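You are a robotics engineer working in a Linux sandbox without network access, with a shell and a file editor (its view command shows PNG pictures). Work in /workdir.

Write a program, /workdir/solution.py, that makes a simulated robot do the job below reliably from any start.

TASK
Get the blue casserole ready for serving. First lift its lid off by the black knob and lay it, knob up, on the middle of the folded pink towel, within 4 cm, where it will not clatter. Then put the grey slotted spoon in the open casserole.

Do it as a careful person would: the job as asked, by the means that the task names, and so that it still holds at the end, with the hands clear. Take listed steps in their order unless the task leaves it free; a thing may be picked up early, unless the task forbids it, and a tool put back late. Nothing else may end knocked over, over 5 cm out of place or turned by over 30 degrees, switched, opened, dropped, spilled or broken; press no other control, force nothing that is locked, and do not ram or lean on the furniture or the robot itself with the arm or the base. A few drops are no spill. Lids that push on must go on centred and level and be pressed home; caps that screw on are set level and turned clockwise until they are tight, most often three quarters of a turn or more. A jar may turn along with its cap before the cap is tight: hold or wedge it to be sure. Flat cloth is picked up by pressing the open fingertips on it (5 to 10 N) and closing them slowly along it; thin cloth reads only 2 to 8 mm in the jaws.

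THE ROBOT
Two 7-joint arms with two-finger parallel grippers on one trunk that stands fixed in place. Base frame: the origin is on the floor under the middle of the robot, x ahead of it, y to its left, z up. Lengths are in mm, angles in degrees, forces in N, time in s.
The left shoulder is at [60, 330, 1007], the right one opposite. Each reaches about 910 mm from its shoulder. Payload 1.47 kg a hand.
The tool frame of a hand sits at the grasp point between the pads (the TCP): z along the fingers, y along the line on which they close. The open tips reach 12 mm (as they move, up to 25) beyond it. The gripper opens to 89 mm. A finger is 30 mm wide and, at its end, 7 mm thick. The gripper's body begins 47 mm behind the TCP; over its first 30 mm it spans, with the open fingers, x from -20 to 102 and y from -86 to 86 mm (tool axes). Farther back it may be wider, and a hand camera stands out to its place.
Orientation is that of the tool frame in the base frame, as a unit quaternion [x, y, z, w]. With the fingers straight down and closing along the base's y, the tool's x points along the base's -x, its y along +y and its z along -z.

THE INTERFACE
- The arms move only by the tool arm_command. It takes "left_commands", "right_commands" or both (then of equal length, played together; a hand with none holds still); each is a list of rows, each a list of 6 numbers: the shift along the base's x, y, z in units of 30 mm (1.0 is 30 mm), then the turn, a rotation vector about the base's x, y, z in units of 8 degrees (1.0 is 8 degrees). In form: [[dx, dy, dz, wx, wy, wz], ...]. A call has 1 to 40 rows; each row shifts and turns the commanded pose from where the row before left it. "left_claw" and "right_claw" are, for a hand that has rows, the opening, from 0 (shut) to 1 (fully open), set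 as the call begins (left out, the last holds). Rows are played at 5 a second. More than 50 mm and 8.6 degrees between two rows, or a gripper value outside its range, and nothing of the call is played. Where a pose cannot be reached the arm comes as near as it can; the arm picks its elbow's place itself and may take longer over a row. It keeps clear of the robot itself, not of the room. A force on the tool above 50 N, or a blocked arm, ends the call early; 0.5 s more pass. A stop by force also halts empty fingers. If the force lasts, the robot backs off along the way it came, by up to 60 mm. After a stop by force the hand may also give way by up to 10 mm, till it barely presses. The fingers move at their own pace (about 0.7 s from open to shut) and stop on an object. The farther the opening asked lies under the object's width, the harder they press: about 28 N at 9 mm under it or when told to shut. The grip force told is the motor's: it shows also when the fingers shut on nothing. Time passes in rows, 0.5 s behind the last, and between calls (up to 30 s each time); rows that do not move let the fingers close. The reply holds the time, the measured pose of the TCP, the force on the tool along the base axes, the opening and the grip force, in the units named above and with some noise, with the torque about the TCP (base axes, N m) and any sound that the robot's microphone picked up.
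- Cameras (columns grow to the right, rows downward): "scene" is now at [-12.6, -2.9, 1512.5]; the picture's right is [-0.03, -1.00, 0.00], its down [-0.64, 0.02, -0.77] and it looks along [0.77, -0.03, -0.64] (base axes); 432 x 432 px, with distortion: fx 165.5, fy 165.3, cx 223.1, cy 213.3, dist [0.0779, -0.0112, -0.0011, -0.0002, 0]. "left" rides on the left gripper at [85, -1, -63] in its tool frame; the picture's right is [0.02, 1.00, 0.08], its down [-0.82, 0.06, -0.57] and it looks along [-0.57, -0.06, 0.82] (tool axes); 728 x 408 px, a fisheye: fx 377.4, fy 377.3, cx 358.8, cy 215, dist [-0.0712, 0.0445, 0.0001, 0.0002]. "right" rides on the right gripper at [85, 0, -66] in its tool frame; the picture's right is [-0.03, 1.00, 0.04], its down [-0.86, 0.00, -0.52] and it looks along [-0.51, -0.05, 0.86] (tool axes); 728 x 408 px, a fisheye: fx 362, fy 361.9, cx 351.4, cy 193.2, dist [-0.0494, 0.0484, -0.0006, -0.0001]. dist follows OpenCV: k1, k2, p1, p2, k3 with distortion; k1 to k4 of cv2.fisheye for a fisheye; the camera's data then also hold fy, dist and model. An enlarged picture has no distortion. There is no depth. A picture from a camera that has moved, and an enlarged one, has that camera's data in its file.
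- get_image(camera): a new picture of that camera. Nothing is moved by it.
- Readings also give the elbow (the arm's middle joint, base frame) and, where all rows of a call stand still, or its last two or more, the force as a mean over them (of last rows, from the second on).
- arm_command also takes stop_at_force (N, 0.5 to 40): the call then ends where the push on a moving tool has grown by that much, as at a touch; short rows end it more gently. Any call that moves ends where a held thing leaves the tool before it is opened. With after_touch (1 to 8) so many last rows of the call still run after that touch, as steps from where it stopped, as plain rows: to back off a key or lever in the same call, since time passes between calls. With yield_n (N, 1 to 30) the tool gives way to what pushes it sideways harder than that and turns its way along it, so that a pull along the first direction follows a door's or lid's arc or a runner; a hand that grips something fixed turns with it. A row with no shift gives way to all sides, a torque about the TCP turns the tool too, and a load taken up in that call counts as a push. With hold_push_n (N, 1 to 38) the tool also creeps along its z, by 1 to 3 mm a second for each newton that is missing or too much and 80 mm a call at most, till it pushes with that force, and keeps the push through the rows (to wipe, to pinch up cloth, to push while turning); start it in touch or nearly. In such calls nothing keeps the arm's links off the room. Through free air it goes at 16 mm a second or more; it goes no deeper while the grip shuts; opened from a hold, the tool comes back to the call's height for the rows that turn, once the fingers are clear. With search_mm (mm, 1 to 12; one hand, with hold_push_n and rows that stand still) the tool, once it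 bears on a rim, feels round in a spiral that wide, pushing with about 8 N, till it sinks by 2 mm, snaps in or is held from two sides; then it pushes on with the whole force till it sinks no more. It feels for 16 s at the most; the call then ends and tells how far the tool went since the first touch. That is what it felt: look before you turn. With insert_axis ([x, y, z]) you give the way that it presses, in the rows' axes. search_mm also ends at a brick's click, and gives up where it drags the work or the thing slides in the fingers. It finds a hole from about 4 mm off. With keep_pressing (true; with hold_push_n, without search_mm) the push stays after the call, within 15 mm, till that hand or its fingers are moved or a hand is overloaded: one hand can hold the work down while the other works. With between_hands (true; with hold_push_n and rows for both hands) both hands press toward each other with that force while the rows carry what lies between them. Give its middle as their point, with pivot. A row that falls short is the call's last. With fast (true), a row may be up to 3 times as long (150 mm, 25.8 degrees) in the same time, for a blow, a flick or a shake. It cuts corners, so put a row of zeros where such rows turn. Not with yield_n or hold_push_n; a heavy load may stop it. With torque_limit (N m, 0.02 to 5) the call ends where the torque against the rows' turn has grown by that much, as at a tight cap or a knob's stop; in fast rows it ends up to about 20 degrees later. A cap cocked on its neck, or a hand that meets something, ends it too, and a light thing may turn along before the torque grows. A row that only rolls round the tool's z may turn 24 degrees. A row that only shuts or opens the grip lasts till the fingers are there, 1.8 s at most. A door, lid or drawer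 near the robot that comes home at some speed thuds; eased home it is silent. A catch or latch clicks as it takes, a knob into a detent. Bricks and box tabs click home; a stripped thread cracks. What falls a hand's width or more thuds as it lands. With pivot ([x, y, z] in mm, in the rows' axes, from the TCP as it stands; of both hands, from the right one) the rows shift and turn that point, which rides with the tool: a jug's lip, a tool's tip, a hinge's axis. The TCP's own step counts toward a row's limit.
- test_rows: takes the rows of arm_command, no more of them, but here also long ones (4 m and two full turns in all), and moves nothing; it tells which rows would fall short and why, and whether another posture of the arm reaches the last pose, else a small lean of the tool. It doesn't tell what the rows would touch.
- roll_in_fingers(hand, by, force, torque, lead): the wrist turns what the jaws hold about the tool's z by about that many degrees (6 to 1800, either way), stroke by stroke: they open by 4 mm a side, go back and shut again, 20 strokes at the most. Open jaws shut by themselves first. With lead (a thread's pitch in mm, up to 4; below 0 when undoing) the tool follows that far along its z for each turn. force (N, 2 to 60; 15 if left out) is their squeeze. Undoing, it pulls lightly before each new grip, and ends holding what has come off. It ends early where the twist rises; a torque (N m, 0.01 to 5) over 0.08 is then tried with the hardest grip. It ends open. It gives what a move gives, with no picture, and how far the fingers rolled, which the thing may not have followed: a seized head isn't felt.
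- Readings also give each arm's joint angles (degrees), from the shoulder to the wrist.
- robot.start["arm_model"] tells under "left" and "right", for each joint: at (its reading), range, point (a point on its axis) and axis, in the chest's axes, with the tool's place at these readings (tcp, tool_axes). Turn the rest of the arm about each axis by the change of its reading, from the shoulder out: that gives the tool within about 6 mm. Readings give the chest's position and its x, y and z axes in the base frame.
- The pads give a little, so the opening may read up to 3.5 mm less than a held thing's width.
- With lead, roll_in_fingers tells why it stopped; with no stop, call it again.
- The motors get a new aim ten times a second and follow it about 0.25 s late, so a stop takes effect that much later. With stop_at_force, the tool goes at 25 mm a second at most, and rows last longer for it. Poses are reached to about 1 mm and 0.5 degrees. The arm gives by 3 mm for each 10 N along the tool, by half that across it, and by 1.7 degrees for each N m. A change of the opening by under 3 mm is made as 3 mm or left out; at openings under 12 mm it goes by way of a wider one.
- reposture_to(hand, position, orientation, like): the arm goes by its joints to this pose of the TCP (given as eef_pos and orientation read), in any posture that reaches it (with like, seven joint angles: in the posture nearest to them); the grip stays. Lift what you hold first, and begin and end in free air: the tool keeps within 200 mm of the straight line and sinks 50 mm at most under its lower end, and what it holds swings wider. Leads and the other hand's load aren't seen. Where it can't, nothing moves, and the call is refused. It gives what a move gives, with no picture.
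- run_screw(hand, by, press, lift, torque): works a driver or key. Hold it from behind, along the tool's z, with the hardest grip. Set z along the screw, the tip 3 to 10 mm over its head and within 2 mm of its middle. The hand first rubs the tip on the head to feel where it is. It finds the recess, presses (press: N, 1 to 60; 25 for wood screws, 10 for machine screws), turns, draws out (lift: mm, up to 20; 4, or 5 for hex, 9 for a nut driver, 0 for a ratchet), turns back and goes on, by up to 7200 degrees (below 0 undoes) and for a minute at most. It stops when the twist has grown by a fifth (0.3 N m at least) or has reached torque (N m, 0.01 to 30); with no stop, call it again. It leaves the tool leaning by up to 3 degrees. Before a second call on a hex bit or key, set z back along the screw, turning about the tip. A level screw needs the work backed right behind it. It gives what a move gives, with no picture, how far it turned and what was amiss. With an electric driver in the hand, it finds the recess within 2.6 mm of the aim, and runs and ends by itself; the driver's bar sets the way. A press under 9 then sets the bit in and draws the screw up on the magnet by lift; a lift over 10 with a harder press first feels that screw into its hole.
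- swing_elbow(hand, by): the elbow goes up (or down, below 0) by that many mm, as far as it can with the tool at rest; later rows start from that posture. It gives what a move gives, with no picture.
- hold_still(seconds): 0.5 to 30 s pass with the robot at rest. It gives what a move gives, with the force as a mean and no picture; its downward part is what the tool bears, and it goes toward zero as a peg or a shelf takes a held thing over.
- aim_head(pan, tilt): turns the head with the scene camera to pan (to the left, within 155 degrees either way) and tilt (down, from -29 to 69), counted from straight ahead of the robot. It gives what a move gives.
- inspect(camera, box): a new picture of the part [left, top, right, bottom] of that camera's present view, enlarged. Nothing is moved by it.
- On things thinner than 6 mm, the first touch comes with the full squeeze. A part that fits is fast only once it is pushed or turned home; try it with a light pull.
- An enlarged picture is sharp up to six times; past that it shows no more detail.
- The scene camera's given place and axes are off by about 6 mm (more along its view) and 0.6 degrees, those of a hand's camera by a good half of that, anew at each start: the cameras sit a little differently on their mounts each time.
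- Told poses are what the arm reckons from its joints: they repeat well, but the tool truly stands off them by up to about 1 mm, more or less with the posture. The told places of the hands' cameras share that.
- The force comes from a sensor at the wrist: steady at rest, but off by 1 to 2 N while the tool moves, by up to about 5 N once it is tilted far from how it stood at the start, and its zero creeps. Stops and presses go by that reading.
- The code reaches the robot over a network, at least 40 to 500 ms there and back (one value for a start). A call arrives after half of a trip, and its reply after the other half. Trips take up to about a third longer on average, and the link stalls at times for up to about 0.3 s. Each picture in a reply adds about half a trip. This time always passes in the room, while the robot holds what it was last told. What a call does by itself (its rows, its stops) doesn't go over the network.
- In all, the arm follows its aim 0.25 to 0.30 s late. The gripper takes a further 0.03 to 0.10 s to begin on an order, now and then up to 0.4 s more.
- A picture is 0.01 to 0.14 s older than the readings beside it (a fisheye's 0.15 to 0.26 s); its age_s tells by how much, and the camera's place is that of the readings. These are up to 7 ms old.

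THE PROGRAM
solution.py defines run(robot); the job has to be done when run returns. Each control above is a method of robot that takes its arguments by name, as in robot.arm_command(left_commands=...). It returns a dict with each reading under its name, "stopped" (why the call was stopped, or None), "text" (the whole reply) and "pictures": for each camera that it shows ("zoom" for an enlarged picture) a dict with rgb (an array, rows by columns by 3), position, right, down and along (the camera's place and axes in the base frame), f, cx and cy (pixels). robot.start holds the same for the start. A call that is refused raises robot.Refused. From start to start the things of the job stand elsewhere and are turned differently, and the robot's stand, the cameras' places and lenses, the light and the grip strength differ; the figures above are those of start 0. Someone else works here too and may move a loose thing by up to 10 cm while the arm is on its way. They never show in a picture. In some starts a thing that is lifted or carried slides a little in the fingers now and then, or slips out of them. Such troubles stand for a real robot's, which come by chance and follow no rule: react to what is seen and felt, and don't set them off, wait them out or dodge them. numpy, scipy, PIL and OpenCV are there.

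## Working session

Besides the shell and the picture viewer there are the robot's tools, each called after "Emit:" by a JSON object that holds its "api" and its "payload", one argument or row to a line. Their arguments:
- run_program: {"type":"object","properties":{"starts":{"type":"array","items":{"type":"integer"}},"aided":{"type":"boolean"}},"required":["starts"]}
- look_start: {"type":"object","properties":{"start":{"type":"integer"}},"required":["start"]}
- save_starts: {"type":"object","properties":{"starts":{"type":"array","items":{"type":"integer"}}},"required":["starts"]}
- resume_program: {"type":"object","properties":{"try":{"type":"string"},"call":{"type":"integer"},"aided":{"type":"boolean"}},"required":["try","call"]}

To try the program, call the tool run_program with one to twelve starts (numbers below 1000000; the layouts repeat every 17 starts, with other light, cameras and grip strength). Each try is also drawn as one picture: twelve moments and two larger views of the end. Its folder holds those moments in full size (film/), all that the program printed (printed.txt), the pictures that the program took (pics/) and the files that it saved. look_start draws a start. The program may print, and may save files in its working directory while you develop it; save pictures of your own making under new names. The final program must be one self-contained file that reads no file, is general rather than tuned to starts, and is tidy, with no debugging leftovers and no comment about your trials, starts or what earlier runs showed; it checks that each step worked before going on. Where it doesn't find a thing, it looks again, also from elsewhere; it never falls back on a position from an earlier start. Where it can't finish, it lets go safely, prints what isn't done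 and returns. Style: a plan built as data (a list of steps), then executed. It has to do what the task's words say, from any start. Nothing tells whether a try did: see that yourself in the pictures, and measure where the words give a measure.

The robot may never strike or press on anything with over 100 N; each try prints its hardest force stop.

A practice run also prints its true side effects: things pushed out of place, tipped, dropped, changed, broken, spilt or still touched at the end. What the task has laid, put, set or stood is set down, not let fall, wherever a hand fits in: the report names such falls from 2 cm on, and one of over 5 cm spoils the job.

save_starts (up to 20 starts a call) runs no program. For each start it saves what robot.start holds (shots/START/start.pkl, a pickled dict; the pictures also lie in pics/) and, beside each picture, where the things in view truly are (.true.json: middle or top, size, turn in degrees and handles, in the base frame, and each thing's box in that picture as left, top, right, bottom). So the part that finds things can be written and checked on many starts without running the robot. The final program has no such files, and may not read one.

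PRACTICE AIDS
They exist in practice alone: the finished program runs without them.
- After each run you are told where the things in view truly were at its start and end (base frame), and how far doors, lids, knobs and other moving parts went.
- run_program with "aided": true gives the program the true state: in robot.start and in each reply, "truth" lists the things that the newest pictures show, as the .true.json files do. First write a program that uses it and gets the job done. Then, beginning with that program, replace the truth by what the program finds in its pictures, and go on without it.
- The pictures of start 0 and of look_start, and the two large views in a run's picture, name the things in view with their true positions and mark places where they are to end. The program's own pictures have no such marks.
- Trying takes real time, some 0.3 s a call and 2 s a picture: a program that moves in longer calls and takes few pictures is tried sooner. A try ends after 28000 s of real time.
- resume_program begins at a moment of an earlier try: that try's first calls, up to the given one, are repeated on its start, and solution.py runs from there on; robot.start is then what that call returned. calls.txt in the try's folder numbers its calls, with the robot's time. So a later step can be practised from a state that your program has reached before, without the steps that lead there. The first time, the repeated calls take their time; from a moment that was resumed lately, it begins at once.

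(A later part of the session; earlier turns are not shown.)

```bash
cd /workdir && ls && cat dev/build.sh && cat src/1_head.py src/2_vision.py
```

```text
dev
m1.png
pics
runs
shots
solution.py
src
src_bak1
start0
#!/bin/bash
cd /workdir; cat src/[1-5]_*.py > dev/sol.py
if [ "$1" = dev ]; then cat dev/sol.py dev/wrap.py > solution.py; else cp dev/sol.py solution.py; fi
cd dev; python lint.py
"""Get the blue casserole ready for serving.

The lid is lifted by its knob and laid on the pink towel; then the slotted spoon is leant in the
pot, bowl on the bottom and grip on the rim. Things are found by fitting their outlines to the
pictures, and moves are checked on a model of the arms before they are made. PLAN, at the end,
lists the steps. Lengths are in mm, angles in degrees, forces in N; poses are 4 x 4 matrices.
"""
from collections import namedtuple
from contextlib import contextmanager
from itertools import product

import cv2
import numpy as np
from scipy.ndimage import binary_closing, binary_dilation, binary_opening, label
from scipy.spatial import cKDTree
from scipy.spatial.transform import Rotation

# The casserole's shape in radii of its lid. Rings are (radius, height).
USUAL_RADIUS = 120.0
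RIM_HEIGHT, KNOB_HEIGHT = 0.906, 1.292                       # over the worktop, with the lid on
POT_RINGS = [(0.91, 0.0), (0.94, 0.07), (0.99, RIM_HEIGHT)]
INNER_RIM, INNER_FLOOR = (0.96, RIM_HEIGHT), (0.89, 0.04)
KNOB_RINGS = [(0.14, 0.045), (0.165, 0.015), (0.16, -0.03)]  # from the middle of the knob's head
LID_RINGS = [(1.0, -0.38), (0.98, -0.35), (0.5, -0.21), (0.1, -0.16)]
LID_DEPTH, KNOB_WIDTH = 0.442, 0.333

USUAL_TOWEL = (226.0, 162.0)
TOWEL_HEIGHT = 56.0

# The spoon's frame lies in the middle of its grip, x toward the bowl and z up.
SPOON_RADIUS = 122.5                                         # of the lid that goes with these sizes
GRIP_HALF, GRIP_HEIGHT, BALANCE = 60.0, 9.0, 80.0
BOWL_MIDDLE, BOWL_HALF = 214.0, (50.0, 33.0)
BOWL_FOOT = np.array([254.0, 0.0, 2.0])                      # what it stands on when it leans

# The hands.
FULL_OPENING, KNOB_OPENING = 89.0, 64.0
SPOON_PLAY = 20.0       # the open fingers stand this much wider than the spoon
EMPTY_WIDTH = 4.0       # shut fingers that read less hold nothing
FINGER_HALF = 15.0
DOME_GAP = 7.0          # between the finger tips and the lid as they begin to close on the knob
CARRY_PACE = 18.0       # mm a row
CAMERA_PLACE = np.array([85.0, 0.0, -64.0])
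VIEW_TILT = 33.0        # at this tilt a hand's camera looks straight down
VIEW_HEIGHT = 410.0     # of that camera over the worktop
HOME_HEIGHT, CLEAR_HEIGHT = 310.0, 230.0
HOME_DISTANCE = {"left": 470.0, "right": 540.0}
WRIST_BACK, WRIST_ASIDE, ARM_SPAN = 247.0, 76.0, 638.0
CLUTTER_HEIGHT = 200.0  # assumed for whatever else stands on the worktop
WRIST_HEIGHT = 505.0    # the most over the worktop while the spoon is carried, for the shelf
LEAST_ROOM = -25.0      # the models are on the large side, so they may overlap by this much
DETOUR_COST = 25.0      # of laying the spoon down for a better hold
UP = np.array([0.0, 0.0, 1.0])


class Setback(Exception):
    """A step didn't do what it should."""


class Knock(Setback):
    """An arm ran into something."""


# ---------------------------------------------------------------- geometry

def length(v):
    return np.linalg.norm(v, axis=-1)


def unit(v):
    return v / (length(v)[..., None] + 1e-9)


def heading(angle):
    return np.array([np.cos(np.radians(angle)), np.sin(np.radians(angle)), 0.0])


def bearing(v):
    return np.degrees(np.arctan2(v[1], v[0]))


def wrapped(angle):
    return (angle + 180.0) % 360.0 - 180.0


def apart(a, b):
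    """The level distance between points."""
    return length(a[..., :2] - b[..., :2])


def at_height(point, z):
    return np.array([point[0], point[1], z])


def turned(yaw=0.0, pitch=0.0, roll=0.0):
    return Rotation.from_euler("ZYX", [yaw, pitch, roll], degrees=True).as_matrix()


def angles(matrix):
    """The yaw, pitch and roll of a pose."""
    return Rotation.from_matrix(matrix[:3, :3]).as_euler("ZYX", degrees=True)


def pose(place=(0.0, 0.0, 0.0), axes=np.eye(3)):
    matrix = np.eye(4)
    matrix[:3, :3], matrix[:3, 3] = axes, place
    return matrix


def raised(matrix, by):
    return pose(UP * by) @ matrix


def placed(matrix, points):
    """Points given in a frame, or in each of a stack of frames, as points of the base frame."""
    return points @ np.swapaxes(matrix[..., :3, :3], -1, -2) + matrix[..., None, :3, 3]


def slant(matrix):
    return np.degrees(np.arccos(np.clip(matrix[2, 2], -1, 1)))


def hand_axes(yaw, tilt):
    """Fingers down and tilted toward yaw, with the camera on the upper side."""
    return turned(yaw, -tilt, 180.0)


def difference(a, b):
    """The shift and the rotation vector that lead from pose a to pose b."""
    return b[:3, 3] - a[:3, 3], Rotation.from_matrix(b[:3, :3] @ a[:3, :3].T).as_rotvec(degrees=True)


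def between(a, b, share):
    shift, turn = difference(a, b)
    part = Rotation.from_rotvec(turn * share, degrees=True).as_matrix()
    return pose(a[:3, 3] + shift * share, part @ a[:3, :3])


def strides(a, b, shift, turn):
    """How many steps of that shift and turn it takes from pose a to pose b."""
    whole_shift, whole_turn = difference(a, b)
    return max(length(whole_shift) / shift, length(whole_turn) / turn, 1e-3)


CIRCLE = np.array([heading(a) for a in range(0, 360, 12)])
FINE_CIRCLE = np.array([heading(a) for a in range(0, 360, 6)])


def rings(profile, radius):
    return np.concatenate([(CIRCLE * r + UP * z) * radius for r, z in profile])


def climb(score, start, steps, halvings=3):
    """The values near start that score best, by a pattern search."""
    best, top = np.array(start, float), score(np.array(start, float))
    moves = np.concatenate([np.diag(steps), -np.diag(steps)]).astype(float)
    moves = moves[moves.any(axis=1)]
    for _ in range(halvings + 1):
        for _ in range(25):
            before = top
            for move in moves:
                value = score(best + move)
                if value > top:
                    best, top = best + move, value
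            if top == before:
                break
        moves /= 2
    return best


# ---------------------------------------------------------------- pictures

class View:
    """A picture with its camera, its colours, and the pixels that the robot doesn't hide."""

    def __init__(self, picture, camera, arms, offset, world):
        self.data = picture
        self.place = np.array(picture["position"], float) + offset
        self.axes = np.array([picture["right"], picture["down"], picture["along"]], float)
        self.focus = np.array([picture["f"], picture.get("fy", picture["f"])])
        self.middle = np.array([picture["cx"], picture["cy"]])
        rgb = white_balanced(cv2.GaussianBlur(np.asarray(picture["rgb"], np.float32), (0, 0), 0.8) + 4)
        self.size = np.array(rgb.shape[1::-1])
        red, green, blue = rgb.transpose(2, 0, 1)
        high, low = rgb.max(axis=2), rgb.min(axis=2)
        self.blue = (blue > 1.28 * red) & (blue > 1.14 * green)
        self.pink = (red * blue > 1.35 * green ** 2) & (red > blue) & (blue > 0.6 * red) & (green > 0.42 * red)
        self.gaudy = (high > 2.1 * low) & ~self.blue & ~self.pink
        # Logarithms of the colours and of a lightness that is low for black and grey alone.
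        self.tones = np.log(np.dstack([rgb, high + 1.5 * (high - low)]))
        self.clear = np.ones(rgb.shape[:2], np.uint8)
        if picture.get("model") == "fisheye":
            self.clear[length(np.indices(self.size).T - self.size / 2) > 0.49 * self.size[0]] = 0
        self.world = world
        for arm in arms:
            self.mask_arm(arm, own=arm.side == camera)

    def mask_arm(self, arm, own):
        if own:
            for box in finger_boxes(arm.opening):
                self.clear[self.outline(placed(arm.tool, box)) > 0] = 0
            return
        for middle, radius in zip(*arm.balls(arm.joints, arm.opening)):
            sight = unit(middle - self.place)
            if sight @ self.axes[2] > 0.3:
                across = unit(np.cross(sight, self.axes[1]))
                disc = CIRCLE[:, :2] @ np.array([across, np.cross(sight, across)])
                self.clear[self.outline(middle + disc * (radius + 8)) > 0] = 0

    def pixels(self, points):
        x, y, z = np.moveaxis((points - self.place) @ self.axes.T, -1, 0)
        k = self.data.get("dist")
        if self.data.get("model") == "fisheye":
            r = np.hypot(x, y) + 1e-9
            t = np.arctan2(r, z)
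            scale = t * np.polyval([k[3], k[2], k[1], k[0], 1], t * t) / r
        else:
            scale = 1 / np.maximum(z, 1.0)
            if k is not None:
                scale = scale * np.polyval([k[4], k[1], k[0], 1], np.minimum((x * x + y * y) * scale ** 2, 3))
        return np.stack([x * scale, y * scale], axis=-1) * self.focus + self.middle

    def ray(self, pixel):
        flat = ((np.asarray(pixel, float) - self.middle) / self.focus).reshape(1, 1, 2)
        if "dist" in self.data:
            lens = cv2.fisheye if self.data.get("model") == "fisheye" else cv2
            flat = lens.undistortPoints(flat, np.eye(3), np.array(self.data["dist"], float))
        return unit(np.append(flat.ravel(), 1.0) @ self.axes)

    def down_to(self, ray, z):
        return self.place + ray * (z - self.place[2]) / ray[2]

    def sample(self, layer, points):
        """A layer's values at a two-dimensional array of points; zero outside the picture."""
        where = self.pixels(points).astype(np.float32)
        return cv2.remap(np.asarray(layer, np.float32), where, None, cv2.INTER_LINEAR)

    def passes_pot(self, points):
        """Whether the lines of sight to these points pass the casserole's wall."""
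        world = self.world
        to_rim = (self.place - points) * np.clip((world.rim - points[..., 2:]) / (self.place - points)[..., 2:], 0, 1)
        inside = [apart(points + to_rim * share, world.pot) < world.radius * (0.94 + 0.06 * share)
                  for share in (0, 0.5, 1)]
        return (inside[0] == inside[1]) & (inside[0] == inside[2])

    def shows(self, points):
        """Whether points are in the picture, hidden neither by the robot nor by the casserole."""
        return (self.sample(self.clear, points) > 0.99) & self.passes_pot(points)

    def outline(self, points):
        """The pixels that a convex body with these corners covers."""
        corners = np.rint(np.clip(self.pixels(points), -4000, 4000) * 8).astype(np.int32)
        return cv2.fillConvexPoly(np.zeros_like(self.clear), cv2.convexHull(corners), 1, shift=3)

    def patches(self, colour):
        """The rays to the largest patches of a colour under the horizon, and their angular radii."""
        mask = cv2.morphologyEx(colour * self.clear, cv2.MORPH_OPEN, disc_kernel(3))
        _, _, stats, middles = cv2.connectedComponentsWithStats(mask)
        found = []
        for i in 1 + np.argsort(-stats[1:, cv2.CC_STAT_AREA])[:3]:
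            ray, radius = self.ray(middles[i]), np.sqrt(stats[i, cv2.CC_STAT_AREA] / np.pi)
            if radius > 4 and ray[2] < -0.2:
                found.append((ray, length(self.ray(middles[i] + [radius, 0]) - ray)))
        return found


def white_balanced(rgb):
    """The picture without its colour cast, judged by the coolest of its pale pixels."""
    red, green, blue = np.log(rgb[::3, ::3].reshape(-1, 3).T)
    cool, tint = blue - red, red + blue - 2 * green
    pale = (cool > -0.6) & (cool < 0.3) & (np.abs(tint) < 0.3) & (green > np.log(22))
    if pale.sum() < 100:
        return rgb
    cool, tint = np.percentile(cool[pale], 70), np.median(tint[pale])
    return rgb * np.exp([cool / 2, tint / 2, -cool / 2]).astype(np.float32)


def disc_kernel(across):
    return cv2.getStructuringElement(cv2.MORPH_ELLIPSE, (across, across))


def level_grid(middle, z, half, cell):
    line = np.arange(-half, half, cell)
    y, x = np.meshgrid(middle[1] + line, middle[0] + line, indexing="ij")
    return np.stack([x, y, np.full(x.shape, z)], axis=-1)


class Match:
    """Compares a body's outline with the pixels of its colour, in several views at once."""

    def __init__(self, views, colour, unknown=None):
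        self.votes = []
        for view in views:
            votes = np.where(colour(view), 1.0, -1.0) * view.clear
            if unknown:
                votes[unknown(view)] = 0
            self.votes.append((view, votes.astype(np.float32)))

    def covered(self, body, hole):
        for view, votes in self.votes:
            mask = view.outline(body)
            if hole is not None:
                mask[view.outline(hole) > 0] = 0
            yield votes[mask > 0], (length(body.mean(axis=0) - view.place) / view.focus[0]) ** 2

    def score(self, body, hole=None):
        return sum(votes.sum() for votes, _ in self.covered(body, hole))

    def areas(self, body, hole=None):
        """How many square mm of the body have its colour, and how many don't."""
        return sum(np.array([(votes > 0).sum(), (votes < 0).sum()]) * size for votes, size in self.covered(body, hole))

    def confirms(self, body, area, share, hole=None):
        """Whether so many square mm of the body, and that share of what shows of it, have its colour."""
        good, bad = self.areas(body, hole)
        return good > area and good > share * (good + bad)


# ---------------------------------------------------------------- casserole and towel

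def closed_pot(radius):
    return rings(POT_RINGS + [(r, z + KNOB_HEIGHT) for r, z in LID_RINGS], radius)


def find_closed_pot(views):
    """The middle of the covered casserole's foot and its radius, roughly, or None."""
    shape, match = closed_pot(USUAL_RADIUS), Match(views, lambda view: view.blue)
    guesses = [view.place + ray * stretch * USUAL_RADIUS / spread - UP * 0.6 * USUAL_RADIUS
               for view in views for ray, spread in view.patches(view.blue)
               for stretch in np.arange(0.6, 1.15, 0.03)]
    guesses = [[*foot, 1.0] for foot in guesses if length(foot[:2]) < 1300]
    if not guesses:
        return None

    def grown(points, values):
        """Growing about the first camera leaves the outline in its picture as it is."""
        return views[0].place + (points + values[:3] - views[0].place) * np.clip(values[3], 0.9, 1.08)

    def score(values):
        return match.score(grown(shape, values))
    best = climb(score, max(guesses, key=score), [12, 12, 12, 0.03])
    if not match.confirms(grown(shape, best), 25000, 0.75):
        return None
    return grown(np.zeros(3), best), USUAL_RADIUS * np.clip(best[3], 0.9, 1.08)


def find_open_pot(view, world):
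    """The middle of the open casserole's foot, from the line of its rim, or None."""
    lid = placed(world.lid, rings(LID_RINGS + [(1.0, -0.47), (1.0, -0.3)], world.radius * 1.08))
    free = (view.clear * (1 - view.outline(lid))).astype(np.float32)

    def scores(middles, gap):
        inner, top, outer = (view.sample(view.tones, middles[:, None] + FINE_CIRCLE * (0.98 * world.radius + out))[..., :3]
< truncated lines 368-376 >
...[None], 3)[0], guesses[np.argmax(rough)], [2, 2, 0], 1), world.table)


def find_pot_yaw(view, world):
    """The direction of the casserole's two handles, seen from above."""
    bar = np.array([[x, y, 0.8] for x in (-1.2, 1.2) for y in np.linspace(-0.22, 0.22, 7)]) * world.radius
    yaws = np.arange(0, 180, 4)
    points = np.array([placed(pose(world.pot, turned(yaw)), bar) for yaw in yaws])
    return yaws[np.argmax(view.sample((view.blue - 0.3) * view.clear, points).sum(axis=1))]


def spot_knob(view, near, z):
    """Where a dark spot with blue round it appears on the level z, or None."""
    cell = 3.0
    grid = level_grid(near, z, 450, cell)
    clear = view.sample(view.clear, grid)
    blue = view.sample(view.blue * view.clear, grid)
    if blue.sum() * cell ** 2 < 3000:
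        return None
    lightness = view.sample(view.tones[..., 3], grid)
    dark = (lightness < np.median(lightness[blue > 0.5]) - 0.3) * (clear - blue)
    ring = disc_kernel(41) - np.pad(disc_kernel(27), 7)

    def mean(layer, kernel):
        return cv2.filter2D(layer, -1, kernel / kernel.sum())
    blue_round = mean(blue, ring) / np.maximum(mean(clear, ring), 0.5)
    score = mean(dark, disc_kernel(13)) * (blue_round > 0.6) * blue_round
    best = np.unravel_index(np.argmax(cv2.GaussianBlur(score, (0, 0), 2)), score.shape)
    return grid[best] if score[best] > 0.3 else None


def knob_fit(views, radius, guess):
    """The middle of the knob's head near a guess, or None. One view leaves its height alone."""
    surround = rings(KNOB_RINGS, radius) * [2.2, 2.2, 1] + guess

    def black(view):
        blueness = view.tones[..., 2] - view.tones[..., 0]
        return blueness < 0.55 * np.median(blueness[view.outline(surround) > 0])

    def head(values):
        return rings(KNOB_RINGS, radius * np.clip(values[3], 0.85, 1.15)) + values[:3]
    match, lid = Match(views, black), Match(views, lambda view: view.blue)
    best = climb(lambda values: match.score(head(values)), [*guess, 1], [1, 1, 2 * (len(views) > 1), 0.04])
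    if match.confirms(head(best), 600 * len(views), 0.85) and lid.confirms(surround, 1000, 0.7, head(best)):
        return best[:3]
    return None


def lid_fit(views, knob, radius, level):
    """The pose of the lid round its knob, and its radius, which is measured only on a level lid."""
    match = Match(views, lambda view: view.blue)

    def frame(values):
        return pose(knob, turned(0, values[0], values[1]))

    def score(values):
        return match.score(placed(frame(values), rings(LID_RINGS, values[2])))
    best = climb(score, [0, 0, radius], [0, 0, 3] if level else [6, 6, 0])
    return frame(best), best[2]


def find_knob(views, near, radius):
    """The middle of the knob's head from two views of one camera, or None."""
    spots = [spot_knob(view, near, near[2]) for view in views]
    if any(spot is None for spot in spots):
        return None
    rays = [unit(spot - view.place) for spot, view in zip(spots, views)]
    across = [np.eye(3) - np.outer(ray, ray) for ray in rays]
    crossing = np.linalg.lstsq(sum(across), sum(a @ view.place for a, view in zip(across, views)), rcond=None)[0]
    return knob_fit(views, radius, crossing) if abs(crossing[2] - near[2]) < 130 else None


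Towel = namedtuple("Towel", "middle yaw size")


def towel_body(towel):
    long, wide = np.array(towel.size) / 2
    corners = [[sx * (long - inset - cx), sy * (wide - inset - cy), z]
               for sx, sy, (cx, cy) in product((-1, 1), (-1, 1), ((0, 10), (10, 0)))
               for inset, z in ((0, -48), (0, -18), (14, 0))]
    return placed(pose(towel.middle, turned(towel.yaw)), np.array(corners))


def towel_match(views):
    return Match(views, lambda view: view.pink, lambda view: binary_dilation(view.blue, disc_kernel(5)))


def find_towel(views, table, known=None, sized=False):
    """The folded towel, or None. It has the size of the known one unless it is to be sized anew."""
    match, size = towel_match(views), known.size if known else USUAL_TOWEL

    def towel(values):
        return Towel(at_height(values, table + TOWEL_HEIGHT), values[2], tuple(values[3:]))

    def score(values):
        return match.score(towel_body(towel(values)))
    spots = [view.down_to(ray, table + 40) for view in views for ray, _ in view.patches(view.pink)[:2]]
    guesses = [[*(spot + unit(spot * [1, 1, 0]) * behind)[:2], yaw, *size]
               for spot in spots for behind in (0, 45, 90, 135) for yaw in range(0, 180, 30)]
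    starts = sorted(guesses, key=score)[-4:] + ([[*known.middle[:2], known.yaw, *size]] if known else [])
    if not starts:
        return None
    best = max((climb(score, start, [16, 16, 8, 0, 0], 2) for start in starts), key=score)
    best = towel(climb(score, best, [4, 4, 2, 4 * sized, 4 * sized], 2))
    return best if match.confirms(towel_body(best), 2500, 0.6) else None


def towel_support(views, towel):
    """By how many square mm the views speak for the towel's lying there rather than against it."""
    return towel_match(views).areas(towel_body(towel)) @ [1, -1]


def view_error(view, world):
    """How far the covered casserole and the towel stand from where this view shows them."""
    bodies = [(Match([view], lambda view: view.blue), closed_pot(world.radius) + world.pot),
              (towel_match([view]), towel_body(world.towel))]
    error = climb(lambda shift: sum(match.score(body - shift) for match, body in bodies), np.zeros(3), [4, 4, 0], 2)
    return error * (length(error) < 30)


# ---------------------------------------------------------------- spoon

def spoon_edges(gap=2.5):
    """Pairs of points just inside and outside the spoon's outline, and the part that each is on."""
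    edges = [((-GRIP_HALF, 0, 0), (-1, 0, 0), 0)]
    edges += [((GRIP_HALF, y, 2), (1, 0, 0), 0) for y in (-4, 0, 4)]
    for side in (-1, 1):
        edges += [((x, side * np.interp(x, [-30, 0, 60], [11.5, 11.3, 8]), 0), (0, side, 0), 0)
                  for x in np.linspace(-48, 54, 12)]
        edges += [((x, side * 5, 3), (0, side, 0), 1) for x in np.linspace(68, 155, 9)]
    edges += [((BOWL_MIDDLE + x * BOWL_HALF[0], y * BOWL_HALF[1], 9), unit(np.array([x / 1.5, y, 0])), 2)
              for x, y, _ in CIRCLE if x > -0.96]
    points, outward, parts = (np.array(column) for column in zip(*edges))
    return points - gap * outward, points + gap * outward, parts


SPOON_INSIDE, SPOON_OUTSIDE, SPOON_PARTS = spoon_edges()


def spoon_contrast(view, spoons):
    """For poses of the spoon: how clearly each edge point shows, from 0 to 1, and whether it is in view."""
    inside, outside = (placed(np.array(spoons), points * view.world.scale) for points in (SPOON_INSIDE, SPOON_OUTSIDE))
    step = view.sample(view.tones, outside) - view.sample(view.tones, inside)
    darker = np.tanh(np.maximum(step[..., 3], 0) / 0.7)
    greyer = np.tanh((np.abs(step[..., 1]) + 2 * np.maximum(step[..., 0] - step[..., 2], 0)) / 0.35)
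    return np.where(SPOON_PARTS == 0, darker, greyer), view.shows(inside) & view.shows(outside)


def spoon_scores(views, spoons):
    return np.mean([np.where(shown, contrast, 0.3).mean(axis=1)
                    for contrast, shown in (spoon_contrast(view, spoons) for view in views)], axis=0)


def spoon_shows(view, spoon, shaded=False):
    """Whether the black grip shows where it should, and the grey shaft and bowl as far as they are in view."""
    contrast, shown = spoon_contrast(view, [spoon])
    grip, *others = (contrast[shown & (SPOON_PARTS == part)] for part in range(3))
    grey = [part.mean() for part in others if part.size >= 6]
    black = grip.size < 6 or grip.mean() > (0.2 if shaded else 0.45)
    return shown.sum() >= 14 and black and (not grey or np.mean(grey) > 0.42)


def dark_bars(view, near, height):
    """The two ends of each dark bar that might be the spoon's grip, if it is that high over the worktop."""
    cell = 2.0
    grid = level_grid(near, view.world.table + GRIP_HEIGHT + height, 600, cell)
    shown = view.shows(grid)
    lightness = np.where(shown, view.sample(view.tones[..., 3], grid), 0).astype(np.float32)
    depth = cv2.morphologyEx(lightness, cv2.MORPH_BLACKHAT, disc_kernel(29)) * shown
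    bars = []
    for limit, across in product((0.45, 0.7, 0.95, 1.2), (7, 9)):
        mask = cv2.morphologyEx((depth > limit).astype(np.uint8), cv2.MORPH_CLOSE, disc_kernel(3))
        mask = cv2.morphologyEx(mask, cv2.MORPH_OPEN, disc_kernel(across))
        for contour in cv2.findContours(mask, cv2.RETR_LIST, cv2.CHAIN_APPROX_SIMPLE)[0]:
            middle, sides, angle = cv2.minAreaRect(contour)
            long, wide = max(sides) * cell, min(sides) * cell
            if 70 < long < 240 and 12 < wide < min(50, long / 2.8):
                half = heading(angle if sides[0] > sides[1] else angle + 90) * (long + cell) / 2
                middle = grid[0, 0] + np.append(middle, 0) * cell
                if all(length(middle - (a + b) / 2) > 4 for a, b in bars):
                    bars.append((middle - half, middle + half))
    return bars


def spoon_through(butt, neck, scale):
    """The spoon whose grip points from butt to neck and meets the shaft at neck."""
    along = unit(neck - butt)
    return pose(neck - along * GRIP_HALF * scale, turned(bearing(along), -np.degrees(np.arcsin(along[2]))))


def leaning_spoon(world, yaw, gap=0.0, lift=0.0, sloped=1.0):
    """The spoon with its grip on the rim and its bowl on the bottom toward yaw, gap short of the wall.
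    On its way there, the bowl is higher by lift and the spoon has only that share of its slope."""
    foot = BOWL_FOOT * world.scale
    reach, floor = INNER_FLOOR[0] * world.radius - 26 - gap, world.table + INNER_FLOOR[1] * world.radius
    span, rise = reach + INNER_RIM[0] * world.radius, world.rim - floor
    slope = np.degrees(np.arctan2(rise, span) + np.arcsin((foot[2] + 8) / np.hypot(rise, span)))
    return pose(at_height(world.pot + heading(yaw) * reach, floor + lift), turned(yaw, sloped * slope)) @ pose(-foot)


def spoon_fit(views, spoon):
    """The spoon moved a little to where its outline fits best; one view leaves its height and slope alone."""
    bowl = np.array([BOWL_MIDDLE, 0, 0])

    def varied(values):
        return spoon @ pose(values[:3], turned(*values[3:5])) @ pose(bowl, turned(*values[5:])) @ pose(-bowl)
    steps = [4, 2, 4, 1, 3, 1, 3] if len(views) > 1 else [4, 2, 0, 1, 0, 1, 0]
    return varied(climb(lambda values: spoon_scores(views, [varied(values)])[0], np.zeros(7), steps))


def likeliest(views, groups):
    """The best pose of the spoon from each of the four best groups."""
    bests = [group[np.argmax(spoon_scores(views, group))] for group in groups if len(group)]
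    return sorted(bests, key=lambda spoon: -spoon_scores(views, [spoon])[0])[:4]


def spoons_on_bars(view, bars, heights):
    """For each bar, either way round: the spoons whose grips appear as it, with their ends at these heights."""
    low = view.world.table + GRIP_HEIGHT
    for butt, neck in bars + [bar[::-1] for bar in bars]:
        ends = [(view.down_to(butt - view.place, low + a), view.down_to(neck - view.place, low + b)) for a, b in heights]
        yield [spoon_through(a, b, view.world.scale) for a, b in ends if 70 < length(a - b) < 150]


def lying_guesses(views, near):
    nudges = np.array([pose([x, y, 0], turned(yaw)) for x, y, yaw in product((-8, 0, 8, 16), (-3, 0, 3), range(-4, 5))])
    return likeliest(views, [spoons[0] @ nudges for view in views
                             for spoons in spoons_on_bars(view, dark_bars(view, near, 0), [(0, 0)]) if spoons])


def propped_guesses(views):
    """Poses of the spoon in the pot, on it or against it."""
    world = views[0].world
    heights = [(z + rise, z) for z in range(0, 150, 6) for rise in range(-72, 97, 8) if z + rise >= 0 and z - 1.5 * rise > -25]
    groups = [[pose(heading(yaw + 90) * aside) @ leaning_spoon(world, yaw, gap)
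               for yaw in range(sector, sector + 30, 3) for gap in (-8, 6, 20) for aside in range(-12, 13, 6)]
              for sector in range(0, 360, 30)]
    for view in views:
        bars = [bar for height in (0, 110) for bar in dark_bars(view, world.pot, height) if apart(bar[0], world.pot) < 420]
        groups += spoons_on_bars(view, bars, heights)
    return likeliest(views, groups)


def best_spoon(views, guesses, least):
    """The guess that fits best once it is refined, or None if none shows or reaches the least score."""
    fits = [spoon_fit(views, guess) for guess in guesses]
    fits = [spoon for spoon in fits if all(spoon_shows(view, spoon) for view in views)]
    scores = spoon_scores(views, fits) if fits else [0]
    return fits[np.argmax(scores)] if max(scores) > least else None


def find_spoon(views, near):
    """The spoon from two views, or None. It is sought where it was and on the worktop, then about the pot."""
    known = views[0].world.spoon
    guesses = lying_guesses(views, near) + ([] if known is None else [known])
    spoon = best_spoon(views, guesses, 0.7)
    return best_spoon(views, guesses + propped_guesses(views), 0.58) if spoon is None else spoon


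def spoon_middle(spoon):
    return spoon[:3, 3] + spoon[:3, 0] * BALANCE


def spoon_balls(spoons):
    along = [-50.0, -15, 20, 55, 95, 135, 195, 230]
    return placed(spoons, np.outer(along, [1, 0, 0])), np.array([12.0, 12, 11, 9, 7, 7, 33, 33])


# ---------------------------------------------------------------- other things

def find_clutter(overhead, front, world):
    """Points of the worktop where something dark or gaudy stands that isn't part of the job."""
    grid = level_grid(world.pot, world.table + 15, 800, 5.0)
    own = [(world.pot, world.radius + 45), (world.knob, world.radius + 10), (world.towel.middle, 115)]
    foreign = world.depth(grid) > min(world.depth(middle) - radius for middle, radius in own) - 20
    foreign &= front.passes_pot(grid)
    own.append((overhead.down_to(world.knob - overhead.place, world.table + 15), 55))
    if world.spoon is not None:
        own += [(middle, radius + 20) for middle, radius in zip(*spoon_balls(world.spoon))]
    for middle, radius in own:
        foreign &= apart(grid, middle) > radius

    def marks(view, darker):
        dark = view.tones[..., 3] < np.percentile(view.tones[..., 3][view.clear > 0], 60) - darker
        return binary_closing(view.shows(grid) & (view.sample(view.gaudy | dark, grid) > 0.5), disc_kernel(5))
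    confirmed = binary_dilation(marks(overhead, 0.4), disc_kernel(3)) | ~overhead.shows(grid)
    taken = np.where(front.shows(grid), marks(front, 0.75) & confirmed, marks(overhead, 0.65))
    cores = marks(overhead, 0.8) & np.where(front.shows(grid), marks(front, 1.0), marks(overhead, 1.0))
    blobs, count = label(binary_opening(taken & foreign, disc_kernel(3)))
    kept = np.isin(blobs, [i for i in range(1, count + 1) if (cores & (blobs == i)).sum() > 12])
    return grid[binary_closing(kept, disc_kernel(25))][:, :2]
```

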